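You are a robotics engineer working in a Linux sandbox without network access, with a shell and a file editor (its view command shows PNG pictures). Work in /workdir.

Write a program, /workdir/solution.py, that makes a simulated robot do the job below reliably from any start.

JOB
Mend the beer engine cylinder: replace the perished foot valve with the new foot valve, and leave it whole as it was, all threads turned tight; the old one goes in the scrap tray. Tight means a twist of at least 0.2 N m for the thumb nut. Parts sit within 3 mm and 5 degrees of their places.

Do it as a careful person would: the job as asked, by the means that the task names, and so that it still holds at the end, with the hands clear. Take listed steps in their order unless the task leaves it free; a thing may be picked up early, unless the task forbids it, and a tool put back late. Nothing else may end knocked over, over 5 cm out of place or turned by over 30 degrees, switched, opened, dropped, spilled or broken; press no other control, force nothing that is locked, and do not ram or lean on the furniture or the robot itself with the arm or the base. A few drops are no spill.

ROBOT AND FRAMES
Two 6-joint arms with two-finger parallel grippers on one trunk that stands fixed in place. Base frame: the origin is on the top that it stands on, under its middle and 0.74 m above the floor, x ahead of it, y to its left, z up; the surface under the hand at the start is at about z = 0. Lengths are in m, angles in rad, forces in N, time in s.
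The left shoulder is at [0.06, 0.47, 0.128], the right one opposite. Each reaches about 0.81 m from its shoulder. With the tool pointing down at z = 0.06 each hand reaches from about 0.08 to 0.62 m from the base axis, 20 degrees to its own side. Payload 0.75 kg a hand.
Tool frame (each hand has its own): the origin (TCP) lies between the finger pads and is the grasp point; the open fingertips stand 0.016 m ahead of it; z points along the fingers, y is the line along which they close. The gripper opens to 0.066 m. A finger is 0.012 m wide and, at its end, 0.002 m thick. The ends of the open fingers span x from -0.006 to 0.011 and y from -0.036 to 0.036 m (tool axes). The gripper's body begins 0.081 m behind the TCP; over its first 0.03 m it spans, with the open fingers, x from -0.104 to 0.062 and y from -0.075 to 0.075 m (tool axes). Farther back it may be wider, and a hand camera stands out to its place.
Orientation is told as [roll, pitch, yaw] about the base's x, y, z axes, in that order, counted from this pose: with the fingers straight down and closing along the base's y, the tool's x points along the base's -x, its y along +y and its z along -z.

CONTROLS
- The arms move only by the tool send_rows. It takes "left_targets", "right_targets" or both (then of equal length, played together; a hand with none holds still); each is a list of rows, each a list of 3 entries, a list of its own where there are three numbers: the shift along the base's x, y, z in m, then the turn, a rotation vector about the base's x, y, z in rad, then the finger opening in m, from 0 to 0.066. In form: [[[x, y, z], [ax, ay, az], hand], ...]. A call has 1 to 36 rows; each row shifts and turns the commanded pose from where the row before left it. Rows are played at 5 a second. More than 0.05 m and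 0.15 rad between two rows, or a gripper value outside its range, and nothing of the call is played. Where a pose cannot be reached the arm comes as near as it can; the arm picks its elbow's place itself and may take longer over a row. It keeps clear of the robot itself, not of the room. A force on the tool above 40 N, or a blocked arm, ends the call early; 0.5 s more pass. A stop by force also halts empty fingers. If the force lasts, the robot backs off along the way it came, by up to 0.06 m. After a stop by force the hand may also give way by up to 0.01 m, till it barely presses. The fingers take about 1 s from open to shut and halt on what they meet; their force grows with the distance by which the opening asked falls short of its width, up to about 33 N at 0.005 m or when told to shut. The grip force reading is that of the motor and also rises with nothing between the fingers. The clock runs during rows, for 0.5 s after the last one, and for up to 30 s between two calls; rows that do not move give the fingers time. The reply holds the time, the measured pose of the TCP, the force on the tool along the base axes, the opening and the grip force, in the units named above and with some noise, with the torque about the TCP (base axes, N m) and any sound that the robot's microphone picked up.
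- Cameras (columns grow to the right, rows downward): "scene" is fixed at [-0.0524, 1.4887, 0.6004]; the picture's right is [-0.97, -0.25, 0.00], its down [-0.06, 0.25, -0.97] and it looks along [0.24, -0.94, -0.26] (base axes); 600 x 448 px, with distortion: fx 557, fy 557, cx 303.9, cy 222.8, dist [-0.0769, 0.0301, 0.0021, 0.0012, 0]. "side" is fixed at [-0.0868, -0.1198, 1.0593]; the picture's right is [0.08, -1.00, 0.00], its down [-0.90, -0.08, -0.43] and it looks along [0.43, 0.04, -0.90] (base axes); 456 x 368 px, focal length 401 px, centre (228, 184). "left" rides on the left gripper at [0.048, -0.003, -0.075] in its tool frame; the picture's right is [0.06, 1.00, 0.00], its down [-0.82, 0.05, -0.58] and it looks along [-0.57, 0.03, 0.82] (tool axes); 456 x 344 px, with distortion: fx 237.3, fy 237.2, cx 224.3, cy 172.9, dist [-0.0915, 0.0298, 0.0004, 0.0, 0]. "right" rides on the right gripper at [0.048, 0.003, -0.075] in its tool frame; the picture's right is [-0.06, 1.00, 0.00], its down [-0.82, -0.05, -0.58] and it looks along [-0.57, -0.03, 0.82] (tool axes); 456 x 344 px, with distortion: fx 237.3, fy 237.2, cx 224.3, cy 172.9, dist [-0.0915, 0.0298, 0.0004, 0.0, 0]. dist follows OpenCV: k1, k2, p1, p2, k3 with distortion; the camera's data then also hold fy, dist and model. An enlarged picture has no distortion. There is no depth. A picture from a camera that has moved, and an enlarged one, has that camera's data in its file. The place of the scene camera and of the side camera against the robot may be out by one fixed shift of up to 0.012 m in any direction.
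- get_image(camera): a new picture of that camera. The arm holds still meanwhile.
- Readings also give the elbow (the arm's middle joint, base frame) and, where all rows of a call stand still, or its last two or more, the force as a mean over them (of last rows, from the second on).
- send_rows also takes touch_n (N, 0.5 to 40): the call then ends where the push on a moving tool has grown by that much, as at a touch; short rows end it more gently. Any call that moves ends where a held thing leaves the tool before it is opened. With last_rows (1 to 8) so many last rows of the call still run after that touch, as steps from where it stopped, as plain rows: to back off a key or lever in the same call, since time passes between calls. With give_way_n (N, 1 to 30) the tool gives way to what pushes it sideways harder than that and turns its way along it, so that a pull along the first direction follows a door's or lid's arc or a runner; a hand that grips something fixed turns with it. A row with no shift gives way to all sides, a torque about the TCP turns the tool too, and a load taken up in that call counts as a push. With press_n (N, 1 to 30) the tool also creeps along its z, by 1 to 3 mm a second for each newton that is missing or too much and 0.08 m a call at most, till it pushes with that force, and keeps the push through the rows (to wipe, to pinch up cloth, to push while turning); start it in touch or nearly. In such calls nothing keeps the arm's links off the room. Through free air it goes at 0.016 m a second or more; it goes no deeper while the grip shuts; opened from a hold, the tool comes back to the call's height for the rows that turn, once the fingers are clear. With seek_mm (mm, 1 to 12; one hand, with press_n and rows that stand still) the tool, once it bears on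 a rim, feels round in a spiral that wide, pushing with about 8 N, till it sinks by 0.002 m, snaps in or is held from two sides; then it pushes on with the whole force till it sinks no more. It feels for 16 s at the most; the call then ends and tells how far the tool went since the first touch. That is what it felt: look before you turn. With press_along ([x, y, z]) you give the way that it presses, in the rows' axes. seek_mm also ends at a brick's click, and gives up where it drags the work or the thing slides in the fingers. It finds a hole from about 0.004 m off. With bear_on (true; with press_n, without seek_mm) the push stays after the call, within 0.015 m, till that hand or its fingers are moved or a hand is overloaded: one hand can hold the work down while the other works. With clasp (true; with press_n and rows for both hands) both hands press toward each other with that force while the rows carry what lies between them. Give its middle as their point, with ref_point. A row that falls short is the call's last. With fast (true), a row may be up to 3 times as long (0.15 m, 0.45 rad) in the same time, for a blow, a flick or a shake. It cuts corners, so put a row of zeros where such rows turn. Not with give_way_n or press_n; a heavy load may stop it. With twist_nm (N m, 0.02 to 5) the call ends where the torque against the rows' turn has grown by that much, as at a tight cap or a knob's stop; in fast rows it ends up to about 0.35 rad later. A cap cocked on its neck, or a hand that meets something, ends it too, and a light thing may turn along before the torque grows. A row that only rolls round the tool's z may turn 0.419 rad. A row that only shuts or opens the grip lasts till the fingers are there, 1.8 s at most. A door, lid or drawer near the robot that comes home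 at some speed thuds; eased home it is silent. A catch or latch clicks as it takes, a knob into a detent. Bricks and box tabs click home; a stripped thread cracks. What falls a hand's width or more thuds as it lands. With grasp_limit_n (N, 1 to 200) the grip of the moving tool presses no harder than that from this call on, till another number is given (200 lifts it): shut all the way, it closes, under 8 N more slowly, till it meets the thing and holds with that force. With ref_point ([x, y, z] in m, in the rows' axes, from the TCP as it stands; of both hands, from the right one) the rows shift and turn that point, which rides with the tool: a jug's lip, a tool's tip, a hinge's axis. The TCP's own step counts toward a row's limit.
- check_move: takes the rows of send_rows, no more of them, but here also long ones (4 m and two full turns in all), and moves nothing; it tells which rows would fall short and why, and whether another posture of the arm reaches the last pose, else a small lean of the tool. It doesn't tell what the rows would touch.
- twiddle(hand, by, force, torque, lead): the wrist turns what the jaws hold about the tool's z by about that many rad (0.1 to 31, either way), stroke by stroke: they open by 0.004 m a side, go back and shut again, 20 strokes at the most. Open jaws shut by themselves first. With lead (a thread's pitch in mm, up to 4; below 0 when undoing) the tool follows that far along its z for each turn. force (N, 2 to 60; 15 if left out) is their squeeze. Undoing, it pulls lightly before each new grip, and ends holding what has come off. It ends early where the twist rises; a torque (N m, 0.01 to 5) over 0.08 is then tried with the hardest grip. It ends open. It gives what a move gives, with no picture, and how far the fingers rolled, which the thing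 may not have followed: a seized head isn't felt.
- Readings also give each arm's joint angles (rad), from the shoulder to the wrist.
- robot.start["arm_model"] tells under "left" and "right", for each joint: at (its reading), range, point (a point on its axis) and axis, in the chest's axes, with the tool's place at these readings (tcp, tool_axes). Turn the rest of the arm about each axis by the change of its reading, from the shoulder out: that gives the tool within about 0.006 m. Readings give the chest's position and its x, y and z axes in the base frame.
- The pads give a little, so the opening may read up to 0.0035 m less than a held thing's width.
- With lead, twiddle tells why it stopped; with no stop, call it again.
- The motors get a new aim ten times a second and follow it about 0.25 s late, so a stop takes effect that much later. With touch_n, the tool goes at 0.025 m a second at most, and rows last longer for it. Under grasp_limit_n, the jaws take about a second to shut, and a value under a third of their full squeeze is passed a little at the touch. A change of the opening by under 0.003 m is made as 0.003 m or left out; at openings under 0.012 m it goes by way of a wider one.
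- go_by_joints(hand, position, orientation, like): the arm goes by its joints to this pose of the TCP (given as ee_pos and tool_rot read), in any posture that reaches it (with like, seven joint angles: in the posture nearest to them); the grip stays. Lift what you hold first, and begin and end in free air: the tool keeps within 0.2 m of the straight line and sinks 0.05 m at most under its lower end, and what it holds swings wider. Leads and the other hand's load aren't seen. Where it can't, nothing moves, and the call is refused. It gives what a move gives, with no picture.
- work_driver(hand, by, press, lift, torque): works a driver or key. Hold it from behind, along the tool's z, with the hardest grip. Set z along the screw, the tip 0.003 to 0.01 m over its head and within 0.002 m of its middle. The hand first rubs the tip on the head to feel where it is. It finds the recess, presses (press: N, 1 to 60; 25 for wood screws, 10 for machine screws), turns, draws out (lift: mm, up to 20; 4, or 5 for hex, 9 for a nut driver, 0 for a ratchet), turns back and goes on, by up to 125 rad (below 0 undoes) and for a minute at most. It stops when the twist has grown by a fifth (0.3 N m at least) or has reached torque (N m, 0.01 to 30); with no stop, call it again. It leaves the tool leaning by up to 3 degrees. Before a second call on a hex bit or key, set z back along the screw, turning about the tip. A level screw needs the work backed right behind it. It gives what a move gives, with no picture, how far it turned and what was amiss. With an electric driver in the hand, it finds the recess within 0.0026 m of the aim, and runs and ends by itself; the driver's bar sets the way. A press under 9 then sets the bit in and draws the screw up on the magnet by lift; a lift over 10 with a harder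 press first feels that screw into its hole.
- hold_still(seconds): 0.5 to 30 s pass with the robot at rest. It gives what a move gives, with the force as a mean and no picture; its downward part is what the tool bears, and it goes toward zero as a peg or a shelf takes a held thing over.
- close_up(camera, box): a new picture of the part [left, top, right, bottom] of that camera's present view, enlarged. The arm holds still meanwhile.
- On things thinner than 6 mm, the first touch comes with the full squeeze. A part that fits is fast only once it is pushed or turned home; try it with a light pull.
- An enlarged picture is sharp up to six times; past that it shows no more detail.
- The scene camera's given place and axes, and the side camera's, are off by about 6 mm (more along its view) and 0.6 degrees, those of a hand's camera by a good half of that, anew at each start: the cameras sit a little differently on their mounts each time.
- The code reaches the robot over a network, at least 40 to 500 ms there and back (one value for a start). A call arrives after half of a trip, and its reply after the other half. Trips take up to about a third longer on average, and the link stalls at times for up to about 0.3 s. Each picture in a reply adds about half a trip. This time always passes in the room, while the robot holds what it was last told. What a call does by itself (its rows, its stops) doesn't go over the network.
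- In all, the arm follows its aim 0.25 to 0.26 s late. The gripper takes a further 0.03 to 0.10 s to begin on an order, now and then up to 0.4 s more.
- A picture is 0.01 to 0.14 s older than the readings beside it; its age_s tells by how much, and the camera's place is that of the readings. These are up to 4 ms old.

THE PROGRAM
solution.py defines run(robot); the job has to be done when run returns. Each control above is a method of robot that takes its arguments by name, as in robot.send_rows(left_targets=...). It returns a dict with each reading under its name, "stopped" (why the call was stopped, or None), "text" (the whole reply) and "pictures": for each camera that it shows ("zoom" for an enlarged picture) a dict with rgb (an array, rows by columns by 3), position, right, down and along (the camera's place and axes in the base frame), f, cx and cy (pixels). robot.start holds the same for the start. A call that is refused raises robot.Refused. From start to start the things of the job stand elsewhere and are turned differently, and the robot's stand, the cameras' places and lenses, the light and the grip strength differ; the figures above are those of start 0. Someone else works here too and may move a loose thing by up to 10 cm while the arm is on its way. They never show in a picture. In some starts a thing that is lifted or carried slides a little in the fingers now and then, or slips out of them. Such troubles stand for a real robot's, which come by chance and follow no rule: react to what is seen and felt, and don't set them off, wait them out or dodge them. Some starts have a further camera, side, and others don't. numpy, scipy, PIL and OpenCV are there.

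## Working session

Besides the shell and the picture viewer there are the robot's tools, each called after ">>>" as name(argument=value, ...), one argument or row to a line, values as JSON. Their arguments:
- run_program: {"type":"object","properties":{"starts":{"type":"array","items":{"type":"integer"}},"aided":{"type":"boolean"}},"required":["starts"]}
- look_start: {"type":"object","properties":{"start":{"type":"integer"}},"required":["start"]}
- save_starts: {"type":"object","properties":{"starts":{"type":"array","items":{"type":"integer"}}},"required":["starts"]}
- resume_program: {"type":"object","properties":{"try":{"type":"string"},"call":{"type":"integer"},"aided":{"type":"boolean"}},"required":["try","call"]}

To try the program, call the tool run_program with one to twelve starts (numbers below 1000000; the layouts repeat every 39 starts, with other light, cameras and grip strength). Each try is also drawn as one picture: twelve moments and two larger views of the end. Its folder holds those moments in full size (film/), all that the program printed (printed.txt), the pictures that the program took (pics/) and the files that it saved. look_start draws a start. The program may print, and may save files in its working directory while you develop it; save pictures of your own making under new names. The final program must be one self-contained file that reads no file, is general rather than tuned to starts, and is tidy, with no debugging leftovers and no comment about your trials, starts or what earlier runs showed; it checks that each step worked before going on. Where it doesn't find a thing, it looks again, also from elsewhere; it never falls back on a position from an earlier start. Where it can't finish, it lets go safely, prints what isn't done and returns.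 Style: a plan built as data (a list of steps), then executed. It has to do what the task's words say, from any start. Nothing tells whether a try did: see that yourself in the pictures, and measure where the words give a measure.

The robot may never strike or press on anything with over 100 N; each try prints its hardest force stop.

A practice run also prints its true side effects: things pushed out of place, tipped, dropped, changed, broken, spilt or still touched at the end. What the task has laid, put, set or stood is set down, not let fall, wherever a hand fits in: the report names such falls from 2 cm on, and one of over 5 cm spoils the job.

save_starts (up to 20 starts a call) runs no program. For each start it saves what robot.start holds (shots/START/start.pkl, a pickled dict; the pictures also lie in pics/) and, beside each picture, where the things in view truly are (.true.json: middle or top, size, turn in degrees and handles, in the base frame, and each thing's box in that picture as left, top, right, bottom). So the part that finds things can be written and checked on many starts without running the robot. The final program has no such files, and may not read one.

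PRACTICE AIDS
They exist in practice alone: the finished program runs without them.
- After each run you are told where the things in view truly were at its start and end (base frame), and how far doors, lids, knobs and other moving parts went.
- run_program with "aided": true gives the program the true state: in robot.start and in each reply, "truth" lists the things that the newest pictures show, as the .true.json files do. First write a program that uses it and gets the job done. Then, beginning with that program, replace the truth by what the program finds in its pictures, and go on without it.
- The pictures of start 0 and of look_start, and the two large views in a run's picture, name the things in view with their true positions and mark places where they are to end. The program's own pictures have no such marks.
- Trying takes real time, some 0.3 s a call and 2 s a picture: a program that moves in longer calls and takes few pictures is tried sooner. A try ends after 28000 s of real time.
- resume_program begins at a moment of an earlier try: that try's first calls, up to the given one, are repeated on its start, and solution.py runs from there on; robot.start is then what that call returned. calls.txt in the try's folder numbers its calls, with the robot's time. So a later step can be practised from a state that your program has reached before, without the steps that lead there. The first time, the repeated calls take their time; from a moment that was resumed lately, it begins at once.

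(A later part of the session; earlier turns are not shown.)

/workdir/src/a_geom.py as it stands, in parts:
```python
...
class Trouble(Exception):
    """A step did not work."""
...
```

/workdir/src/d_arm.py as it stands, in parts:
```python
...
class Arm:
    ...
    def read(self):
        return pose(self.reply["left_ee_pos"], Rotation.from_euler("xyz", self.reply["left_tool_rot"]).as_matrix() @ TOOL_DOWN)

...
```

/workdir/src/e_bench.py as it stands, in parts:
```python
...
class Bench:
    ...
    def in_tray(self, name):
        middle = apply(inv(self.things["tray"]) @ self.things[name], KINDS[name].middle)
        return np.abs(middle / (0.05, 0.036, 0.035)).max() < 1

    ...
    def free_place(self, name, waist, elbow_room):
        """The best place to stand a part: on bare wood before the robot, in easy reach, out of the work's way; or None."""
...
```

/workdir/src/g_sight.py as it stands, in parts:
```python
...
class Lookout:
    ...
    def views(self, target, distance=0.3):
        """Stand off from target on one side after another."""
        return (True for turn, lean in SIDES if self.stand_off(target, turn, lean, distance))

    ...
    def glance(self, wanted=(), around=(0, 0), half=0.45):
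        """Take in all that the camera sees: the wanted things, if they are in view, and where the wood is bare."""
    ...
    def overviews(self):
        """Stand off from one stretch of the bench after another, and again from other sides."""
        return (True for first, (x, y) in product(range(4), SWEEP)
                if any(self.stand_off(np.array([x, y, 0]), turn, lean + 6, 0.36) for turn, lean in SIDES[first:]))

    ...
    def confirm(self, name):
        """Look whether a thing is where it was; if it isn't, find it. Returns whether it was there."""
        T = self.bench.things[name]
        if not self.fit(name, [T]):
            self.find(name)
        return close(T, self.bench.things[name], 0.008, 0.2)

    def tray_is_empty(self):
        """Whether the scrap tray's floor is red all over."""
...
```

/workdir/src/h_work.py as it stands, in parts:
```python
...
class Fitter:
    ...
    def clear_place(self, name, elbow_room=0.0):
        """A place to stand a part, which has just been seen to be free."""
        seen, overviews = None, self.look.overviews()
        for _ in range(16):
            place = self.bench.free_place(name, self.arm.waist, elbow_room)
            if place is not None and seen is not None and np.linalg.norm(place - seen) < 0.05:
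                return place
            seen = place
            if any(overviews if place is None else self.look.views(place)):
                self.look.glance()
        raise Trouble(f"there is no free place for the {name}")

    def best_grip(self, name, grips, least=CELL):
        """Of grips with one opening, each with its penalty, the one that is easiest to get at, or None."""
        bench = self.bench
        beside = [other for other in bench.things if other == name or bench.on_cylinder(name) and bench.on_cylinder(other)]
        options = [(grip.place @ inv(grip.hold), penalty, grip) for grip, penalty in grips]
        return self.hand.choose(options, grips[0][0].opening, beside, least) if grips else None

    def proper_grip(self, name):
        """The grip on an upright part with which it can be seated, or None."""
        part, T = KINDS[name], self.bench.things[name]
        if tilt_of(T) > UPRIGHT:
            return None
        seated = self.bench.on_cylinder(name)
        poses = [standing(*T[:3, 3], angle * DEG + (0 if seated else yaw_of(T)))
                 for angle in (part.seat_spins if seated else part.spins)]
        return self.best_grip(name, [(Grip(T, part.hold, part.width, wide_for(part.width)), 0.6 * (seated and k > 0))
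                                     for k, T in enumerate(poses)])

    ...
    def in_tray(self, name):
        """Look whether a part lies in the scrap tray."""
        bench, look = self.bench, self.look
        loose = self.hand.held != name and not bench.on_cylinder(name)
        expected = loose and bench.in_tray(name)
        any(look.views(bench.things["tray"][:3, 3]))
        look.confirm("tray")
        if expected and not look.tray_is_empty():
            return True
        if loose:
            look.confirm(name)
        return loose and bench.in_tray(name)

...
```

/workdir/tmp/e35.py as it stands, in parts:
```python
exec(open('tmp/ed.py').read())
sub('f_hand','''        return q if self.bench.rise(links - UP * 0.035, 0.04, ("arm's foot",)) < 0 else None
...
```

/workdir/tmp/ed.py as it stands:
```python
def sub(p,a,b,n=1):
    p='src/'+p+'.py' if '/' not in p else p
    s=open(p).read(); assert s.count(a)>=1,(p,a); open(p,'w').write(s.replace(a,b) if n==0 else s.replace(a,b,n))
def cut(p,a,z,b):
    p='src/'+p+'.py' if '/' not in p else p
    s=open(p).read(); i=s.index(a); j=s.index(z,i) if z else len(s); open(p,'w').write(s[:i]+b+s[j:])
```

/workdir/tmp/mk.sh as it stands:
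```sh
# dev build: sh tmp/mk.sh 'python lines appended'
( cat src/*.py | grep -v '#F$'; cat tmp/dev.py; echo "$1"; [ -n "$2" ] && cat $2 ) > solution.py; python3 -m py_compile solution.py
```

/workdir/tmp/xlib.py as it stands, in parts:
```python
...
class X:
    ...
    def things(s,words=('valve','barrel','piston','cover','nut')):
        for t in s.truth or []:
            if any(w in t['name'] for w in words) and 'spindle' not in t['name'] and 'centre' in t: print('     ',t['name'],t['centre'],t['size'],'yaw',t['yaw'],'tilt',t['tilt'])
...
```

View /workdir/tmp/m.png

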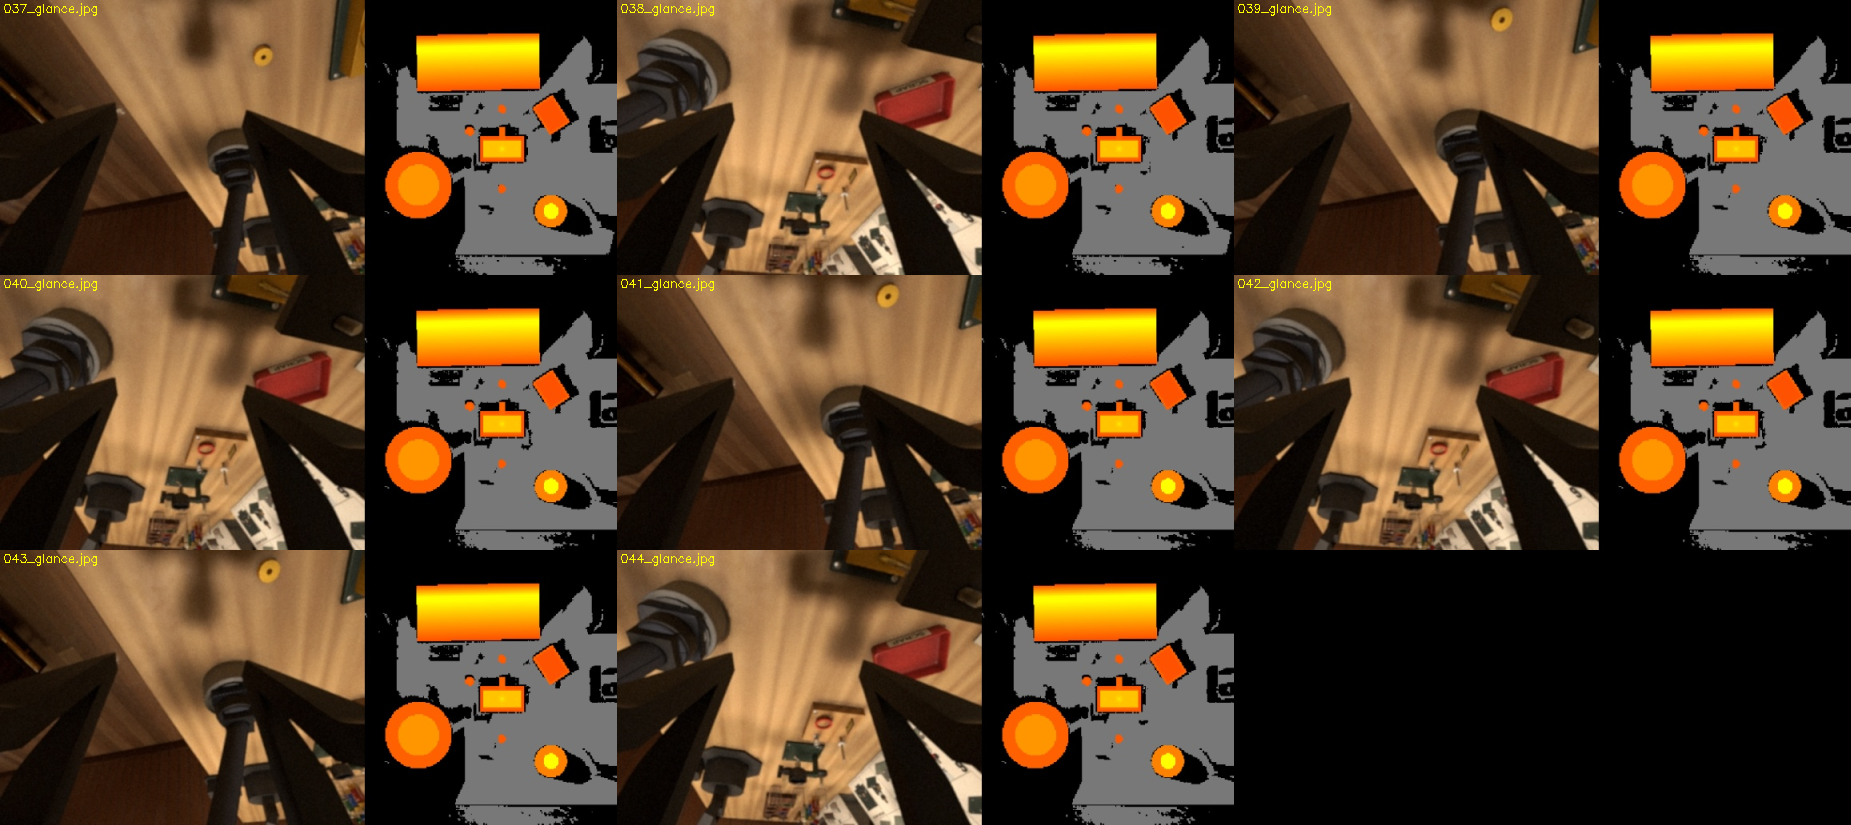

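```bash
cd /workdir && cat > tmp/e36.py <<'EOF'
exec(open('tmp/ed.py').read())
cut('h_work','        seen, overviews = None','    def best_grip','''        seen, overviews = [], self.look.overviews()
        for _ in range(16):
            place = self.bench.free_place(name, self.arm.waist, elbow_room)
            if place is not None:
                if any(np.linalg.norm(place - other) < 0.05 for other in seen):
                    return place
                seen.append(place)
            if any(overviews if place is None else self.look.views(place)):
                self.look.glance()
        raise Trouble(f"there is no free place for the {name}")

''')
sub('h_work','''        expected = loose and bench.in_tray(name)
        any(look.views(bench.things["tray"][:3, 3]))
        look.confirm("tray")
        if expected and not look.tray_is_empty():
            return True
''','''        expected = loose and bench.in_tray(name)
        for _ in look.views(bench.things["tray"][:3, 3]):
            look.confirm("tray")
            if not expected:
                break
            if not look.tray_is_empty():
                return True
''')
EOF
python3 tmp/e36.py; cat tmp/t27.py | head -40
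```

```text
import glob
class Stub: pass
def stub_look(k):
    L=object.__new__(Lookout); L.bench=Bench(); L.bench.things=dict(k['things']); L.wood=k['wood']
    L.arm=Stub(); L.arm.opening=k['opening']; L.eye=Stub(); L.eye.mount=k['mount']; L.hand=Hand(L.arm,L.bench)
    if k.get('held'): L.hand.held,L.hand.hold,L.hand.width=k['held'],k['hold'],KINDS[k['held']].width
    return L
if __name__=='__main__' and sys.argv[1:2]==['tray']:
  out=[]
  def dev_fit(tag,view,solids,T0,fit,others,tool=None,camera=None): out.append((fit,camera@fit.T,overlay(view,[(solids,fit.T)],others)))
  for run in sorted(glob.glob('runs/030_*')):
    line=[]
    for f in sorted(glob.glob(run+'/*_tray.pkl'))[:14]:
        v,k=loadview(f); L=stub_look(k); L.bench.things.pop('tray',None); T=k['camera']@k['T0']
        ok=L.fit('tray',[pose(T[:3,3]*(1,1,0))@r for r in KINDS['tray'].rests],(v,k['camera']),0.006,6)
        fit,P,im=out[-1]; n=f.split('/')[-1][:3]; cv2.imwrite(f'/tmp/tr_{run[14:]}_{n}.png',im)
        line.append(f"{n}:{fit.share:.2f}/{fit.count}"+(f"({P[0,3]*1e3:.0f},{P[1,3]*1e3:.0f},{P[2,3]*1e3:.0f},{dg(yaw_of(P))%180:.0f})" if fit.share>0.4 else '')+('*' if ok else ''))
    print(run[9:],' '.join(line))
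```

```bash
cd /workdir && cat > tmp/e37.py <<'EOF'
exec(open('tmp/ed.py').read())
sub('h_work','''"""The grip on an upright part with which it can be seated, or None."""''','''"""The grip on an upright part with which it can be seated, if possible facing as it did; or None."""''')
sub('h_work','0.6 * (seated and k > 0))','0.6 * (k > 0))')
EOF
python3 tmp/e37.py && sh tmp/mk.sh 'LAST=99' && du -sh runs && df -h . | tail -1
```

```text
8.3G	runs
/dev/vda        252G   10G   72G  13% /
```

>>> run_program(
  starts=[390,391,392,393,394,395,396,398,399,400,401,402],
)

```text
start 390: the program ran to its end; ended at 1421 s after 932 calls; force stops 0; side effects: none; picture: runs/041_start390/film.png
truly, at the start (base frame, m): foot valve middle [0.47, 0.219, 0.017], turned 52.0 degrees; valve cage middle [0.3, 0.162, 0.047], turned -94.0 degrees; steel barrel middle [0.3, 0.162, 0.097], turned -94.0 degrees; piston middle [0.3, 0.161, 0.136], turned -94.0 degrees; top cover middle [0.3, 0.162, 0.165], turned -94.0 degrees; thumb nut middle [0.304, 0.211, 0.172], turned -94.0 degrees; thumb nut middle [0.296, 0.112, 0.172], turned -94.0 degrees; scrap tray top [0.414, 0.114, 0.004], turned 49.0 degrees; tasting glass middle [0.285, -0.645, 0.035], turned 86.0 degrees; tasting glass middle [0.373, -0.652, 0.035], turned 86.0 degrees; tasting glass middle [0.197, -0.638, 0.035], turned 86.0 degrees; valve spindle middle [0.344, -0.243, 0.043], turned 86.0 degrees; coil spring middle [0.286, -0.239, 0.037], turned 86.0 degrees; leaflet middle [0.577, -0.382, 0.133], turned -94.0 degrees; scrap tray middle [0.414, 0.114, 0.013], turned 49.0 degrees; red miniature middle [0.365, -0.736, 0.053], turned -94.0 degrees
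truly, at the end (base frame, m): foot valve middle [0.299, 0.161, 0.035], turned -113.0 degrees; valve cage middle [0.299, 0.161, 0.047], turned -95.0 degrees; steel barrel middle [0.299, 0.162, 0.097], turned -95.0 degrees; piston middle [0.3, 0.162, 0.136], turned -95.0 degrees; top cover middle [0.299, 0.162, 0.165], turned -95.0 degrees; thumb nut middle [0.304, 0.211, 0.172], turned -128.0 degrees; thumb nut middle [0.296, 0.112, 0.172], turned -151.0 degrees; perished foot valve middle [0.414, 0.113, 0.021], turned -76.0 degrees; scrap tray top [0.414, 0.114, 0.004], turned 49.0 degrees; tasting glass middle [0.285, -0.645, 0.035], turned 86.0 degrees; tasting glass middle [0.373, -0.652, 0.035], turned 86.0 degrees; tasting glass middle [0.197, -0.638, 0.035], turned 86.0 degrees; valve spindle middle [0.344, -0.243, 0.043], turned 86.0 degrees; coil spring middle [0.286, -0.239, 0.037], turned 86.0 degrees; leaflet middle [0.577, -0.382, 0.133], turned -94.0 degrees; red miniature middle [0.365, -0.736, 0.053], turned -94.0 degrees
Trouble while trying to take off the left nut: the arm was stopped (stopped in row 12 (left hand): the held thing left the tool; the commanded pose is now the measured one)
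Trouble while trying to fit the new valve: the hand has no room at the new valve
The cylinder is whole again with its new valve, and the old one is in the scrap tray.

start 391: the program ran to its end; ended at 1167 s after 808 calls; force stops 0; side effects: none; picture: runs/041_start391/film.png
truly, at the start (base frame, m): foot valve middle [0.344, 0.364, 0.014], turned 38.0 degrees; steel barrel middle [0.225, 0.242, 0.097], turned -88.0 degrees; piston middle [0.225, 0.242, 0.136], turned -88.0 degrees; top cover middle [0.225, 0.242, 0.165], turned -88.0 degrees; thumb nut middle [0.223, 0.292, 0.172], turned -88.0 degrees; thumb nut middle [0.227, 0.192, 0.172], turned -88.0 degrees; scrap tray top [0.36, 0.081, 0.004], turned -119.0 degrees; tasting glass middle [0.307, -0.561, 0.035], turned 92.0 degrees; tasting glass middle [0.219, -0.564, 0.035], turned 92.0 degrees; tasting glass middle [0.395, -0.557, 0.035], turned 92.0 degrees; red miniature middle [0.398, -0.642, 0.053], turned -88.0 degrees; blue miniature middle [0.4, -0.708, 0.053], turned -88.0 degrees; leaflet middle [0.537, 0.202, 0.133], turned -88.0 degrees; leaflet middle [0.565, -0.264, 0.133], turned -88.0 degrees; green miniature middle [0.403, -0.774, 0.053], turned -88.0 degrees; valve spindle middle [0.317, -0.155, 0.043], turned 92.0 degrees
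truly, at the end (base frame, m): foot valve middle [0.225, 0.241, 0.035], turned -160.0 degrees; valve cage middle [0.225, 0.242, 0.047], turned -85.0 degrees; steel barrel middle [0.224, 0.242, 0.097], turned -76.0 degrees; piston middle [0.224, 0.242, 0.136], turned -88.0 degrees; top cover middle [0.225, 0.242, 0.165], turned -88.0 degrees; thumb nut middle [0.223, 0.292, 0.172], turned 8.0 degrees; thumb nut middle [0.227, 0.192, 0.172], turned 38.0 degrees; perished foot valve middle [0.36, 0.122, 0.018], turned 90.0 degrees; scrap tray top [0.36, 0.081, 0.004], turned -119.0 degrees; tasting glass middle [0.307, -0.561, 0.035], turned 92.0 degrees; tasting glass middle [0.219, -0.564, 0.035], turned 92.0 degrees; tasting glass middle [0.395, -0.557, 0.035], turned 92.0 degrees; red miniature middle [0.398, -0.642, 0.053], turned -88.0 degrees; blue miniature middle [0.4, -0.708, 0.053], turned -88.0 degrees; leaflet middle [0.537, 0.202, 0.133], turned -88.0 degrees; leaflet middle [0.565, -0.264, 0.133], turned -88.0 degrees
Trouble while trying to take off the barrel: the arm was stopped (stopped in row 3 (left hand): the held thing left the tool; the commanded pose is now the measured one)
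The cylinder is whole again with its new valve, and the old one is in the scrap tray.

start 392: the program ran to its end; ended at 1443 s after 897 calls; force stops 0; side effects: none; picture: runs/041_start392/film.png
truly, at the start (base frame, m): foot valve middle [0.392, 0.24, 0.017], turned -17.0 degrees; steel barrel middle [0.284, 0.203, 0.097], turned -87.0 degrees; piston middle [0.284, 0.203, 0.136], turned -87.0 degrees; top cover middle [0.284, 0.203, 0.165], turned -87.0 degrees; thumb nut middle [0.282, 0.253, 0.172], turned -87.0 degrees; thumb nut middle [0.286, 0.153, 0.172], turned -87.0 degrees; scrap tray top [0.207, 0.06, 0.004], turned 148.0 degrees; tasting glass middle [0.279, -0.603, 0.035], turned 93.0 degrees; tasting glass middle [0.367, -0.599, 0.035], turned 93.0 degrees; tasting glass middle [0.455, -0.595, 0.035], turned 93.0 degrees; leaflet middle [0.556, 0.182, 0.133], turned -88.0 degrees; coil spring middle [0.318, -0.196, 0.037], turned 93.0 degrees; valve spindle middle [0.376, -0.193, 0.043], turned 93.0 degrees; scrap tray middle [0.207, 0.06, 0.013], turned 148.0 degrees; blue miniature middle [0.461, -0.746, 0.053], turned -87.0 degrees; leaflet middle [0.625, -0.303, 0.133], turned -87.0 degrees
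truly, at the end (base frame, m): foot valve middle [0.283, 0.204, 0.035], turned 158.0 degrees; valve cage middle [0.284, 0.203, 0.047], turned -87.0 degrees; steel barrel middle [0.283, 0.204, 0.097], turned -88.0 degrees; piston middle [0.283, 0.203, 0.136], turned -88.0 degrees; top cover middle [0.283, 0.203, 0.165], turned -88.0 degrees; thumb nut middle [0.282, 0.253, 0.172], turned 131.0 degrees; thumb nut middle [0.286, 0.153, 0.172], turned 17.0 degrees; perished foot valve middle [0.208, 0.059, 0.021], turned -133.0 degrees; scrap tray top [0.207, 0.06, 0.004], turned 148.0 degrees; tasting glass middle [0.279, -0.603, 0.035], turned 93.0 degrees; tasting glass middle [0.367, -0.599, 0.035], turned 93.0 degrees; tasting glass middle [0.455, -0.595, 0.035], turned 93.0 degrees; coil spring middle [0.318, -0.196, 0.037], turned 93.0 degrees; valve spindle middle [0.376, -0.193, 0.043], turned 93.0 degrees; leaflet middle [0.556, 0.182, 0.133], turned -88.0 degrees; blue miniature middle [0.461, -0.746, 0.053], turned -87.0 degrees
Trouble while trying to fit the new valve: the hand has no room at the new valve
The cylinder is whole again with its new valve, and the old one is in the scrap tray.

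start 393: the program ran to its end; ended at 1205 s after 792 calls; force stops 0; side effects: none; picture: runs/041_start393/film.png
truly, at the start (base frame, m): foot valve middle [0.226, 0.297, 0.017], turned 22.0 degrees; valve cage middle [0.295, 0.186, 0.047], turned -84.0 degrees; steel barrel middle [0.295, 0.186, 0.097], turned -84.0 degrees; piston middle [0.295, 0.186, 0.136], turned -84.0 degrees; top cover middle [0.295, 0.186, 0.165], turned -84.0 degrees; thumb nut middle [0.29, 0.236, 0.172], turned -84.0 degrees; thumb nut middle [0.3, 0.136, 0.172], turned -84.0 degrees; scrap tray top [0.375, 0.03, 0.004], turned -129.0 degrees; tasting glass middle [0.342, -0.619, 0.035], turned 96.0 degrees; tasting glass middle [0.43, -0.609, 0.035], turned 96.0 degrees; tasting glass middle [0.517, -0.6, 0.035], turned 96.0 degrees; coil spring middle [0.355, -0.21, 0.037], turned 96.0 degrees; valve spindle middle [0.413, -0.204, 0.043], turned 96.0 degrees; red miniature middle [0.525, -0.684, 0.053], turned -84.0 degrees; sealing ring middle [0.349, -0.152, 0.033], turned 96.0 degrees
truly, at the end (base frame, m): foot valve middle [0.295, 0.187, 0.035], turned 52.0 degrees; valve cage middle [0.295, 0.185, 0.047], turned -84.0 degrees; steel barrel middle [0.295, 0.185, 0.097], turned -84.0 degrees; piston middle [0.296, 0.186, 0.136], turned -84.0 degrees; top cover middle [0.295, 0.186, 0.165], turned -84.0 degrees; thumb nut middle [0.29, 0.236, 0.172], turned 141.0 degrees; thumb nut middle [0.3, 0.136, 0.172], turned 40.0 degrees; perished foot valve middle [0.381, 0.026, 0.021], turned -87.0 degrees; scrap tray top [0.375, 0.03, 0.004], turned -129.0 degrees; tasting glass middle [0.342, -0.619, 0.035], turned 96.0 degrees; tasting glass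 middle [0.43, -0.609, 0.035], turned 96.0 degrees; tasting glass middle [0.517, -0.6, 0.035], turned 96.0 degrees; coil spring middle [0.355, -0.21, 0.037], turned 96.0 degrees; valve spindle middle [0.413, -0.204, 0.043], turned 96.0 degrees; red miniature middle [0.525, -0.684, 0.053], turned -84.0 degrees; sealing ring middle [0.349, -0.152, 0.033], turned 96.0 degrees
The cylinder is whole again with its new valve, and the old one is in the scrap tray.

start 394: the program ran to its end; ended at 1220 s after 743 calls; force stops 0; side effects: none; picture: runs/041_start394/film.png
truly, at the start (base frame, m): foot valve middle [0.332, 0.313, 0.017], turned -177.0 degrees; valve cage middle [0.291, 0.185, 0.047], turned -94.0 degrees; steel barrel middle [0.291, 0.185, 0.097], turned -94.0 degrees; piston middle [0.291, 0.185, 0.136], turned -94.0 degrees; top cover middle [0.291, 0.185, 0.165], turned -94.0 degrees; thumb nut middle [0.294, 0.235, 0.172], turned -94.0 degrees; thumb nut middle [0.288, 0.135, 0.172], turned -94.0 degrees; scrap tray top [0.221, 0.005, 0.004], turned 112.0 degrees; tasting glass middle [0.286, -0.621, 0.035], turned 86.0 degrees; tasting glass middle [0.374, -0.627, 0.035], turned 86.0 degrees; tasting glass middle [0.199, -0.615, 0.035], turned 86.0 degrees; red miniature middle [0.368, -0.712, 0.053], turned -94.0 degrees; leaflet middle [0.575, -0.354, 0.133], turned -94.0 degrees; valve spindle middle [0.34, -0.219, 0.043], turned 86.0 degrees; coil spring middle [0.282, -0.215, 0.037], turned 86.0 degrees; blue miniature middle [0.363, -0.777, 0.053], turned -94.0 degrees
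truly, at the end (base frame, m): foot valve middle [0.291, 0.186, 0.035], turned 108.0 degrees; valve cage middle [0.29, 0.186, 0.047], turned -94.0 degrees; steel barrel middle [0.29, 0.186, 0.097], turned -94.0 degrees; piston middle [0.291, 0.186, 0.136], turned -94.0 degrees; top cover middle [0.291, 0.186, 0.165], turned -94.0 degrees; thumb nut middle [0.294, 0.235, 0.172], turned 38.0 degrees; thumb nut middle [0.288, 0.135, 0.172], turned 154.0 degrees; perished foot valve middle [0.221, 0.004, 0.021], turned -161.0 degrees; scrap tray top [0.221, 0.004, 0.004], turned 112.0 degrees; tasting glass middle [0.286, -0.621, 0.035], turned 86.0 degrees; tasting glass middle [0.374, -0.627, 0.035], turned 86.0 degrees; tasting glass middle [0.199, -0.615, 0.035], turned 86.0 degrees; red miniature middle [0.368, -0.712, 0.053], turned -94.0 degrees; leaflet middle [0.575, -0.354, 0.133], turned -94.0 degrees; valve spindle middle [0.34, -0.219, 0.043], turned 86.0 degrees; coil spring middle [0.282, -0.215, 0.037], turned 86.0 degrees
The cylinder is whole again with its new valve, and the old one is in the scrap tray.

start 395: the program ran to its end; ended at 1225 s after 834 calls; force stops 0; side effects: none; picture: runs/041_start395/film.png
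truly, at the start (base frame, m): foot valve middle [0.518, 0.295, 0.014], turned 65.0 degrees; valve cage middle [0.295, 0.164, 0.047], turned -96.0 degrees; steel barrel middle [0.295, 0.164, 0.097], turned -96.0 degrees; piston middle [0.295, 0.164, 0.136], turned -96.0 degrees; top cover middle [0.295, 0.164, 0.165], turned -96.0 degrees; thumb nut middle [0.3, 0.214, 0.172], turned -96.0 degrees; thumb nut middle [0.29, 0.115, 0.172], turned -96.0 degrees; scrap tray top [0.358, 0.018, 0.004], turned -74.0 degrees; leaflet middle [0.555, -0.387, 0.133], turned -96.0 degrees; tasting glass middle [0.343, -0.651, 0.035], turned 84.0 degrees; tasting glass middle [0.255, -0.641, 0.035], turned 84.0 degrees; valve spindle middle [0.326, -0.241, 0.043], turned 84.0 degrees; coil spring middle [0.268, -0.235, 0.037], turned 84.0 degrees; tasting glass middle [0.168, -0.632, 0.035], turned 84.0 degrees; measure badge middle [0.332, -0.186, 0.022], turned -96.0 degrees; sealing ring middle [0.275, -0.177, 0.033], turned 84.0 degrees
truly, at the end (base frame, m): foot valve middle [0.294, 0.165, 0.035], turned -93.0 degrees; valve cage middle [0.294, 0.165, 0.047], turned -97.0 degrees; steel barrel middle [0.295, 0.166, 0.097], turned -96.0 degrees; piston middle [0.295, 0.165, 0.136], turned -96.0 degrees; top cover middle [0.295, 0.165, 0.165], turned -97.0 degrees; thumb nut middle [0.3, 0.214, 0.172], turned 30.0 degrees; thumb nut middle [0.29, 0.115, 0.172], turned -26.0 degrees; perished foot valve middle [0.358, 0.02, 0.021], turned -90.0 degrees; scrap tray top [0.358, 0.019, 0.004], turned -74.0 degrees; leaflet middle [0.555, -0.387, 0.133], turned -96.0 degrees; tasting glass middle [0.343, -0.651, 0.035], turned 84.0 degrees; tasting glass middle [0.255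, -0.641, 0.035], turned 84.0 degrees; valve spindle middle [0.326, -0.241, 0.043], turned 84.0 degrees; coil spring middle [0.268, -0.235, 0.037], turned 84.0 degrees; red miniature middle [0.332, -0.735, 0.053], turned -96.0 degrees; tasting glass middle [0.168, -0.632, 0.035], turned 84.0 degrees
The cylinder is whole again with its new valve, and the old one is in the scrap tray.

start 396: the program ran to its end; ended at 1612 s after 998 calls; force stops 0; side effects: none; picture: runs/041_start396/film.png
truly, at the start (base frame, m): foot valve middle [0.463, 0.183, 0.017], turned 37.0 degrees; valve cage middle [0.301, 0.167, 0.047], turned -97.0 degrees; steel barrel middle [0.301, 0.167, 0.097], turned -97.0 degrees; piston middle [0.301, 0.167, 0.136], turned -97.0 degrees; top cover middle [0.301, 0.167, 0.165], turned -97.0 degrees; thumb nut middle [0.307, 0.217, 0.172], turned -97.0 degrees; thumb nut middle [0.295, 0.118, 0.172], turned -97.0 degrees; scrap tray top [0.31, -0.036, 0.004], turned -127.0 degrees; leaflet middle [0.557, -0.387, 0.133], turned -97.0 degrees; tasting glass middle [0.342, -0.648, 0.035], turned 83.0 degrees; tasting glass middle [0.254, -0.638, 0.035], turned 83.0 degrees; valve spindle middle [0.329, -0.239, 0.043], turned 83.0 degrees; red miniature middle [0.331, -0.732, 0.053], turned -97.0 degrees; coil spring middle [0.271, -0.232, 0.037], turned 83.0 degrees; tasting glass middle [0.167, -0.627, 0.035], turned 83.0 degrees; measure badge middle [0.335, -0.183, 0.022], turned -97.0 degrees
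truly, at the end (base frame, m): foot valve middle [0.301, 0.168, 0.035], turned 36.0 degrees; valve cage middle [0.301, 0.167, 0.047], turned -97.0 degrees; steel barrel middle [0.301, 0.168, 0.097], turned -97.0 degrees; piston middle [0.302, 0.168, 0.136], turned -97.0 degrees; top cover middle [0.301, 0.167, 0.165], turned -97.0 degrees; thumb nut middle [0.307, 0.217, 0.172], turned 99.0 degrees; thumb nut middle [0.295, 0.118, 0.172], turned -162.0 degrees; perished foot valve middle [0.299, -0.025, 0.016], turned -107.0 degrees; scrap tray top [0.31, -0.036, 0.004], turned -127.0 degrees; leaflet middle [0.557, -0.387, 0.133], turned -97.0 degrees; tasting glass middle [0.342, -0.648, 0.035], turned 83.0 degrees; tasting glass middle [0.254, -0.638, 0.035], turned 83.0 degrees; valve spindle middle [0.329, -0.239, 0.043], turned 83.0 degrees; red miniature middle [0.331, -0.732, 0.053], turned -97.0 degrees; coil spring middle [0.271, -0.232, 0.037], turned 83.0 degrees; tasting glass middle [0.167, -0.627, 0.035], turned 83.0 degrees
Trouble while trying to take off the left nut: the arm was stopped (stopped in row 7 (left hand): the held thing left the tool; the commanded pose is now the measured one)
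Trouble while trying to take off the right nut: the arm was stopped (stopped in row 16 (left hand): the held thing left the tool; the commanded pose is now the measured one)
Trouble while trying to run the right nut down: the arm was stopped (stopped in row 6 (left hand): the held thing left the tool; the commanded pose is now the measured one)
Trouble while trying to run the right nut down: something is in the way of the hand
Trouble while trying to run the right nut down: something is in the way of the hand
The cylinder is whole again with its new valve, and the old one is in the scrap tray.

start 398: the program ran to its end; ended at 973 s after 738 calls; force stops 0; side effects: none; picture: runs/041_start398/film.png
truly, at the start (base frame, m): foot valve middle [0.355, 0.034, 0.017], turned 20.0 degrees; steel barrel middle [0.264, 0.191, 0.097], turned -87.0 degrees; piston middle [0.264, 0.191, 0.136], turned -87.0 degrees; top cover middle [0.264, 0.191, 0.165], turned -87.0 degrees; thumb nut middle [0.261, 0.241, 0.172], turned -87.0 degrees; thumb nut middle [0.266, 0.141, 0.172], turned -87.0 degrees; scrap tray top [0.379, 0.253, 0.004], turned 154.0 degrees; tasting glass middle [0.35, -0.611, 0.035], turned 93.0 degrees; tasting glass middle [0.262, -0.615, 0.035], turned 93.0 degrees; scrap tray middle [0.379, 0.253, 0.013], turned 154.0 degrees; tasting glass middle [0.438, -0.607, 0.035], turned 93.0 degrees; red miniature middle [0.441, -0.691, 0.053], turned -87.0 degrees; coil spring middle [0.3, -0.208, 0.037], turned 93.0 degrees; valve spindle middle [0.358, -0.205, 0.043], turned 93.0 degrees; leaflet middle [0.57, 0.202, 0.133], turned -86.0 degrees; leaflet middle [0.607, -0.313, 0.133], turned -87.0 degrees
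truly, at the end (base frame, m): foot valve middle [0.264, 0.192, 0.035], turned 19.0 degrees; valve cage middle [0.264, 0.191, 0.047], turned -87.0 degrees; steel barrel middle [0.264, 0.191, 0.097], turned -87.0 degrees; piston middle [0.263, 0.192, 0.136], turned -87.0 degrees; top cover middle [0.264, 0.192, 0.165], turned -87.0 degrees; thumb nut middle [0.261, 0.241, 0.172], turned -175.0 degrees; thumb nut middle [0.266, 0.141, 0.172], turned -5.0 degrees; perished foot valve middle [0.381, 0.254, 0.021], turned -127.0 degrees; scrap tray top [0.378, 0.253, 0.004], turned 154.0 degrees; tasting glass middle [0.35, -0.611, 0.035], turned 93.0 degrees; tasting glass middle [0.262, -0.615, 0.035], turned 93.0 degrees; scrap tray middle [0.378, 0.253, 0.013], turned 154.0 degrees; tasting glass middle [0.438, -0.607, 0.035], turned 93.0 degrees; red miniature middle [0.441, -0.691, 0.053], turned -87.0 degrees; coil spring middle [0.3, -0.208, 0.037], turned 93.0 degrees; valve spindle middle [0.358, -0.205, 0.043], turned 93.0 degrees
The cylinder is whole again with its new valve, and the old one is in the scrap tray.

start 399: the program ran to its end; ended at 964 s after 740 calls; force stops 0; side effects: none; picture: runs/041_start399/film.png
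truly, at the start (base frame, m): foot valve middle [0.293, 0.328, 0.017], turned -32.0 degrees; steel barrel middle [0.265, 0.183, 0.097], turned -92.0 degrees; piston middle [0.265, 0.183, 0.136], turned -92.0 degrees; top cover middle [0.265, 0.183, 0.165], turned -92.0 degrees; thumb nut middle [0.267, 0.233, 0.172], turned -92.0 degrees; thumb nut middle [0.264, 0.133, 0.172], turned -92.0 degrees; scrap tray top [0.348, 0.036, 0.004], turned -67.0 degrees; tasting glass middle [0.286, -0.624, 0.035], turned 88.0 degrees; tasting glass middle [0.374, -0.627, 0.035], turned 88.0 degrees; tasting glass middle [0.198, -0.621, 0.035], turned 88.0 degrees; leaflet middle [0.56, 0.279, 0.133], turned -100.0 degrees; red miniature middle [0.37, -0.711, 0.053], turned -92.0 degrees; leaflet middle [0.566, -0.348, 0.133], turned -92.0 degrees; valve spindle middle [0.327, -0.22, 0.043], turned 88.0 degrees; coil spring middle [0.269, -0.218, 0.037], turned 88.0 degrees; blue miniature middle [0.368, -0.777, 0.053], turned -92.0 degrees
truly, at the end (base frame, m): foot valve middle [0.265, 0.182, 0.035], turned -27.0 degrees; valve cage middle [0.265, 0.182, 0.047], turned -92.0 degrees; steel barrel middle [0.265, 0.183, 0.097], turned -92.0 degrees; piston middle [0.266, 0.183, 0.136], turned -92.0 degrees; top cover middle [0.266, 0.183, 0.165], turned -92.0 degrees; thumb nut middle [0.267, 0.233, 0.172], turned 52.0 degrees; thumb nut middle [0.264, 0.133, 0.172], turned -99.0 degrees; perished foot valve middle [0.348, 0.035, 0.021], turned -88.0 degrees; scrap tray top [0.348, 0.036, 0.004], turned -67.0 degrees; tasting glass middle [0.286, -0.624, 0.035], turned 88.0 degrees; tasting glass middle [0.374, -0.627, 0.035], turned 88.0 degrees; tasting glass middle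 [0.198, -0.621, 0.035], turned 88.0 degrees; red miniature middle [0.37, -0.711, 0.053], turned -92.0 degrees; leaflet middle [0.566, -0.348, 0.133], turned -92.0 degrees; valve spindle middle [0.327, -0.22, 0.043], turned 88.0 degrees; coil spring middle [0.269, -0.218, 0.037], turned 88.0 degrees
The cylinder is whole again with its new valve, and the old one is in the scrap tray.

start 400: the program ran to its end; ended at 381 s after 233 calls; force stops 0; side effects: none; picture: runs/041_start400/film.png
truly, at the start (base frame, m): foot valve middle [0.373, 0.349, 0.017], turned -88.0 degrees; valve cage middle [0.303, 0.171, 0.047], turned -84.0 degrees; steel barrel middle [0.303, 0.171, 0.097], turned -84.0 degrees; piston middle [0.303, 0.171, 0.136], turned -84.0 degrees; top cover middle [0.303, 0.171, 0.165], turned -84.0 degrees; thumb nut middle [0.298, 0.221, 0.172], turned -84.0 degrees; thumb nut middle [0.309, 0.121, 0.172], turned -84.0 degrees; scrap tray top [0.429, -0.028, 0.004], turned -156.0 degrees; tasting glass middle [0.353, -0.634, 0.035], turned 96.0 degrees; tasting glass middle [0.44, -0.624, 0.035], turned 96.0 degrees; coil spring middle [0.365, -0.225, 0.037], turned 96.0 degrees; tasting glass middle [0.528, -0.614, 0.035], turned 96.0 degrees; valve spindle middle [0.422, -0.218, 0.043], turned 96.0 degrees; sealing ring middle [0.358, -0.167, 0.033], turned 96.0 degrees; red miniature middle [0.536, -0.699, 0.053], turned -84.0 degrees; measure badge middle [0.416, -0.163, 0.022], turned -84.0 degrees
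truly, at the end (base frame, m): foot valve middle [0.373, 0.349, 0.017], turned -88.0 degrees; valve cage middle [0.303, 0.171, 0.047], turned -84.0 degrees; steel barrel middle [0.303, 0.171, 0.098], turned -84.0 degrees; piston middle [0.303, 0.171, 0.136], turned -84.0 degrees; top cover middle [0.303, 0.171, 0.165], turned -84.0 degrees; thumb nut middle [0.164, 0.156, 0.007], turned 56.0 degrees; thumb nut middle [0.367, 0.198, 0.007], turned 122.0 degrees; scrap tray top [0.429, -0.028, 0.004], turned -156.0 degrees; tasting glass middle [0.353, -0.634, 0.035], turned 96.0 degrees; tasting glass middle [0.44, -0.624, 0.035], turned 96.0 degrees; coil spring middle [0.365, -0.225, 0.037], turned 96.0 degrees; tasting glass middle [0.528, -0.614, 0.035], turned 96.0 degrees; valve spindle middle [0.422, -0.218, 0.043], turned 96.0 degrees; sealing ring middle [0.358, -0.167, 0.033], turned 96.0 degrees; red miniature middle [0.536, -0.699, 0.053], turned -84.0 degrees; measure badge middle [0.416, -0.163, 0.022], turned -84.0 degrees
Trouble while trying to take off the right nut: the arm was stopped (stopped in row 15 (left hand): the held thing left the tool; the commanded pose is now the measured one)
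Trouble while trying to take off the right nut: the hand has no room at the right nut
Trouble while trying to take off the right nut: the hand has no room at the right nut
Trouble while trying to take off the right nut: the hand has no room at the right nut
Trouble while trying to take off the right nut: the hand has no room at the right nut
Trouble while trying to take off the right nut: the hand has no room at the right nut
Trouble while trying to take off the right nut: the hand has no room at the right nut
Trouble while trying to take off the right nut: the hand has no room at the right nut
Not done: take off the right nut; take off the cover; take out the piston; take off the barrel; take out the valve cage; put the perished valve in the scrap tray; fit the new valve; put back the valve cage; put back the barrel; put back the piston; put back the cover; run the left nut down; run the right nut down; tighten the nuts; make sure that the cylinder is whole; make sure that the perished valve is in the scrap tray; take the hand clear

start 401: the program ran to its end; ended at 1192 s after 856 calls; force stops 0; side effects: none; picture: runs/041_start401/film.png
truly, at the start (base frame, m): foot valve middle [0.481, 0.232, 0.014], turned 168.0 degrees; steel barrel middle [0.305, 0.184, 0.097], turned -97.0 degrees; piston middle [0.305, 0.184, 0.136], turned -97.0 degrees; top cover middle [0.305, 0.184, 0.165], turned -97.0 degrees; thumb nut middle [0.31, 0.234, 0.172], turned -97.0 degrees; thumb nut middle [0.299, 0.134, 0.172], turned -97.0 degrees; scrap tray top [0.447, 0.054, 0.004], turned -88.0 degrees; leaflet middle [0.56, -0.37, 0.133], turned -97.0 degrees; tasting glass middle [0.345, -0.631, 0.035], turned 83.0 degrees; tasting glass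 middle [0.258, -0.621, 0.035], turned 83.0 degrees; red miniature middle [0.334, -0.716, 0.053], turned -97.0 degrees; valve spindle middle [0.332, -0.222, 0.043], turned 83.0 degrees; tasting glass middle [0.171, -0.611, 0.035], turned 83.0 degrees; blue miniature middle [0.327, -0.781, 0.053], turned -97.0 degrees; measure badge middle [0.339, -0.166, 0.022], turned -97.0 degrees; sealing ring middle [0.281, -0.158, 0.033], turned 83.0 degrees
truly, at the end (base frame, m): foot valve middle [0.304, 0.184, 0.035], turned 26.0 degrees; valve cage middle [0.305, 0.185, 0.047], turned -97.0 degrees; steel barrel middle [0.306, 0.184, 0.097], turned -96.0 degrees; piston middle [0.306, 0.184, 0.136], turned -96.0 degrees; top cover middle [0.305, 0.185, 0.165], turned -97.0 degrees; thumb nut middle [0.31, 0.234, 0.172], turned 7.0 degrees; thumb nut middle [0.299, 0.134, 0.172], turned -15.0 degrees; perished foot valve middle [0.449, 0.053, 0.021], turned -80.0 degrees; scrap tray top [0.448, 0.053, 0.004], turned -88.0 degrees; leaflet middle [0.56, -0.37, 0.133], turned -97.0 degrees; tasting glass middle [0.345, -0.631, 0.035], turned 83.0 degrees; tasting glass middle [0.258, -0.621, 0.035], turned 83.0 degrees; red miniature middle [0.334, -0.716, 0.053], turned -97.0 degrees; valve spindle middle [0.332, -0.222, 0.043], turned 83.0 degrees; tasting glass middle [0.171, -0.611, 0.035], turned 83.0 degrees; coil spring middle [0.275, -0.215, 0.037], turned 83.0 degrees
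The cylinder is whole again with its new valve, and the old one is in the scrap tray.

start 402: the program ran to its end; ended at 960 s after 749 calls; force stops 0; side effects: none; picture: runs/041_start402/film.png
truly, at the start (base frame, m): foot valve middle [0.198, 0.271, 0.017], turned 145.0 degrees; valve cage middle [0.286, 0.2, 0.047], turned -85.0 degrees; steel barrel middle [0.286, 0.2, 0.097], turned -85.0 degrees; piston middle [0.286, 0.2, 0.136], turned -85.0 degrees; top cover middle [0.286, 0.2, 0.165], turned -85.0 degrees; thumb nut middle [0.282, 0.249, 0.172], turned -85.0 degrees; thumb nut middle [0.291, 0.15, 0.172], turned -85.0 degrees; scrap tray top [0.404, 0.285, 0.004], turned 115.0 degrees; tasting glass middle [0.319, -0.606, 0.035], turned 95.0 degrees; tasting glass middle [0.407, -0.598, 0.035], turned 95.0 degrees; scrap tray middle [0.404, 0.285, 0.013], turned 115.0 degrees; tasting glass middle [0.494, -0.59, 0.035], turned 95.0 degrees; red miniature middle [0.501, -0.675, 0.053], turned -85.0 degrees; coil spring middle [0.339, -0.197, 0.037], turned 95.0 degrees; leaflet middle [0.584, 0.235, 0.133], turned -86.0 degrees; valve spindle middle [0.397, -0.192, 0.043], turned 95.0 degrees
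truly, at the end (base frame, m): foot valve middle [0.285, 0.2, 0.035], turned 143.0 degrees; valve cage middle [0.286, 0.2, 0.047], turned -85.0 degrees; steel barrel middle [0.285, 0.2, 0.097], turned -86.0 degrees; piston middle [0.286, 0.2, 0.136], turned -84.0 degrees; top cover middle [0.286, 0.2, 0.165], turned -85.0 degrees; thumb nut middle [0.282, 0.249, 0.172], turned 122.0 degrees; thumb nut middle [0.291, 0.15, 0.172], turned 8.0 degrees; perished foot valve middle [0.407, 0.285, 0.021], turned -61.0 degrees; scrap tray top [0.404, 0.285, 0.004], turned 115.0 degrees; tasting glass middle [0.319, -0.606, 0.035], turned 95.0 degrees; tasting glass middle [0.407, -0.598, 0.035], turned 95.0 degrees; scrap tray middle [0.404, 0.285, 0.013], turned 115.0 degrees; tasting glass middle [0.494, -0.59, 0.035], turned 95.0 degrees; red miniature middle [0.501, -0.675, 0.053], turned -85.0 degrees; coil spring middle [0.339, -0.197, 0.037], turned 95.0 degrees; valve spindle middle [0.397, -0.192, 0.043], turned 95.0 degrees
The cylinder is whole again with its new valve, and the old one is in the scrap tray.
```

```bash
cd /workdir; grep -A22 DROPPED runs/041_start400/log.txt | cut -c1-200; echo ====; grep -B7 -A3 "in the way" runs/041_start396/log.txt | cut -c1-200
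```

```text
   DROPPED right nut [138.3  40.   61.7]
   find right nut
  [034_right_nut] share 0.18/0.16 n 137 d [ 2.6 28.6 13.1] [-86.1  49.5  94.3] at [140.9  68.6  13.2] tilt 84.9 yaw 121.3
  [035_right_nut] share 0.70/0.70 n 121 d [-5.6 -6.8 -1.3] [-0.3 -0.4 -0. ] at [66.5 18.7 -1.2] tilt 0.5 yaw -0.0
  [036_glance]
  [037_right_nut] share 0.00/0.00 n 0 d [0. 0. 0.] [0. 0. 0.] at [66.5 18.7 -1.2] tilt 0.5 yaw -0.0
  [038_right_nut] share 0.77/0.73 n 127 d [0.2 0.6 0.6] [-0.1 -0.8  0. ] at [66.7 19.3 -0.6] tilt 1.3 yaw -0.0
  [039_glance]
  [040_rack] share 0.31/0.30 n 104 d [12.6 -6.3  0. ] [-0.  -0.  35.5] at [47.1 35.3  0. ] tilt 0.0 yaw 35.5
  [041_rack] share 0.21/0.19 n 156 d [-11.  -20.8  -0. ] [ -0.    0.  118.6] at [11.9 60.7 -0. ] tilt 0.0 yaw 118.6
  [042_rack] share 0.18/0.18 n 199 d [-9.3 -5.9  0. ] [ -0.   -0.  134.6] at [52.2 89.7  0. ] tilt 0.0 yaw 134.6
  [043_glance]
TROUBLE the hand has no room at the right nut t 280.5 call 183 at [ 19.4  78.2 200.8] ['unscrew:1870', 'park:1747', 'stand_up:1736', 'take_anyhow:1728', 'take:1660']
  [044_glance]
  [045_rack] share 0.23/0.21 n 109 d [ 1.6 -6.2 -0. ] [  0.    0.  150.2] at [21.2 51.  -0. ] tilt 0.0 yaw 150.2
  [046_rack] share 0.26/0.25 n 97 d [-3.  -1.7  0. ] [-0.  -0.  28.3] at [50.4 28.7  0. ] tilt 0.0 yaw 28.3
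  [047_rack] share 0.20/0.19 n 159 d [ -2.7 -29.2  -0. ] [-0.  -0.  42.8] at [50.8 52.2 -0. ] tilt 0.0 yaw 42.8
  [048_glance]
TROUBLE the hand has no room at the right nut t 295.6 call 191 at [ 18.5  77.9 200.6] ['unscrew:1870', 'park:1747', 'stand_up:1736', 'take_anyhow:1728', 'take:1660']
  [049_glance]
  [050_rack] share 0.35/0.33 n 113 d [ -5.1 -18.    0. ] [-0.  0.  1.] at [45.3 30.5  0. ] tilt 0.0 yaw 1.0
  [051_rack] share 0.38/0.35 n 72 d [-15.6 -22.3   0. ] [ -0.    0.  167.6] at [ 46.8 -12.9   0. ] tilt 0.0 yaw 167.6
  [052_rack] share 0.20/0.19 n 230 d [1.5 1.7 0. ] [  0.   -0.  135.7] at [ 75.1 106.1   0. ] tilt 0.0 yaw 135.7
====
  [133_glance]
  [134_rack] share 0.09/0.08 n 176 d [ 7.6 -7.8  0. ] [ -0.   0. 133.] at [ 46.7 101.9   0. ] tilt 0.0 yaw 133.0
  [135_rack] share 0.15/0.15 n 227 d [ 1.2  7.9 -0. ] [  0.   -0.  166.9] at [-43.7 258.5  -0. ] tilt 0.0 yaw 166.9
  [136_rack] share 0.12/0.11 n 266 d [-11.3  14.1  -0. ] [ 0.   0.  29.2] at [-32.8 231.6  -0. ] tilt 0.0 yaw 29.2
  [137_glance]
   choose room 0.028 yaw 0.1 lean [ 0.1 43.7] at [ -7.1 209.5  12.9]
  [138_right_nut] share 0.59/0.56 n 428 d [ 0.8 -0.5 -1.8] [ 0.1 -3.2 -0. ] at [-15.8 209.1  11.1] tilt 178.5 yaw -180.0
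TROUBLE something is in the way of the hand t 1125.3 call 720 at [ -3.1 208.3  16.4] ['run_down:1929', 'start_nut:1893', 'fetch:1742', 'stand_up:1736', 'take_anyhow:1728', 'take:1676', 'descend:1003',
  [139_glance]
  [140_rack] share 0.09/0.08 n 197 d [ 1.6 -0.6  0. ] [  0.   -0.  151.3] at [ 56.7 108.6   0. ] tilt 0.0 yaw 151.3
  [141_rack] share 0.14/0.14 n 237 d [ 1.7 -7.8  0. ] [ -0.    0.  165.4] at [-42.5 259.4   0. ] tilt 0.0 yaw 165.4
  [142_rack] share 0.13/0.12 n 239 d [9.4 4.9 0. ] [ 0.  -0.  32.4] at [-33.9 231.1   0. ] tilt 0.0 yaw 32.4
  [143_glance]
   choose room 0.028 yaw 0.1 lean [ 0.2 40.5] at [ -5.8 209.1  13.3]
  [144_right_nut] share 0.58/0.55 n 425 d [-0.4 -0.1 -2.4] [1.2 0.1 0. ] at [-15.9 209.   10.4] tilt 178.0 yaw 180.0
TROUBLE something is in the way of the hand t 1154.1 call 734 at [ -4.6 208.9  18.6] ['run_down:1929', 'start_nut:1893', 'fetch:1742', 'stand_up:1736', 'take_anyhow:1728', 'take:1676', 'descend:1003',
  [145_glance]
  [146_rack] share 0.07/0.07 n 251 d [ 0.  -0.1  0. ] [-0.  -0.  29.7] at [ 46.7 124.1   0. ] tilt 0.0 yaw 29.7
  [147_rack] share 0.13/0.12 n 227 d [20.4  5.6  0. ] [  0.    0.  167.5] at [ -5.9 246.4   0. ] tilt 0.0 yaw 167.5
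```

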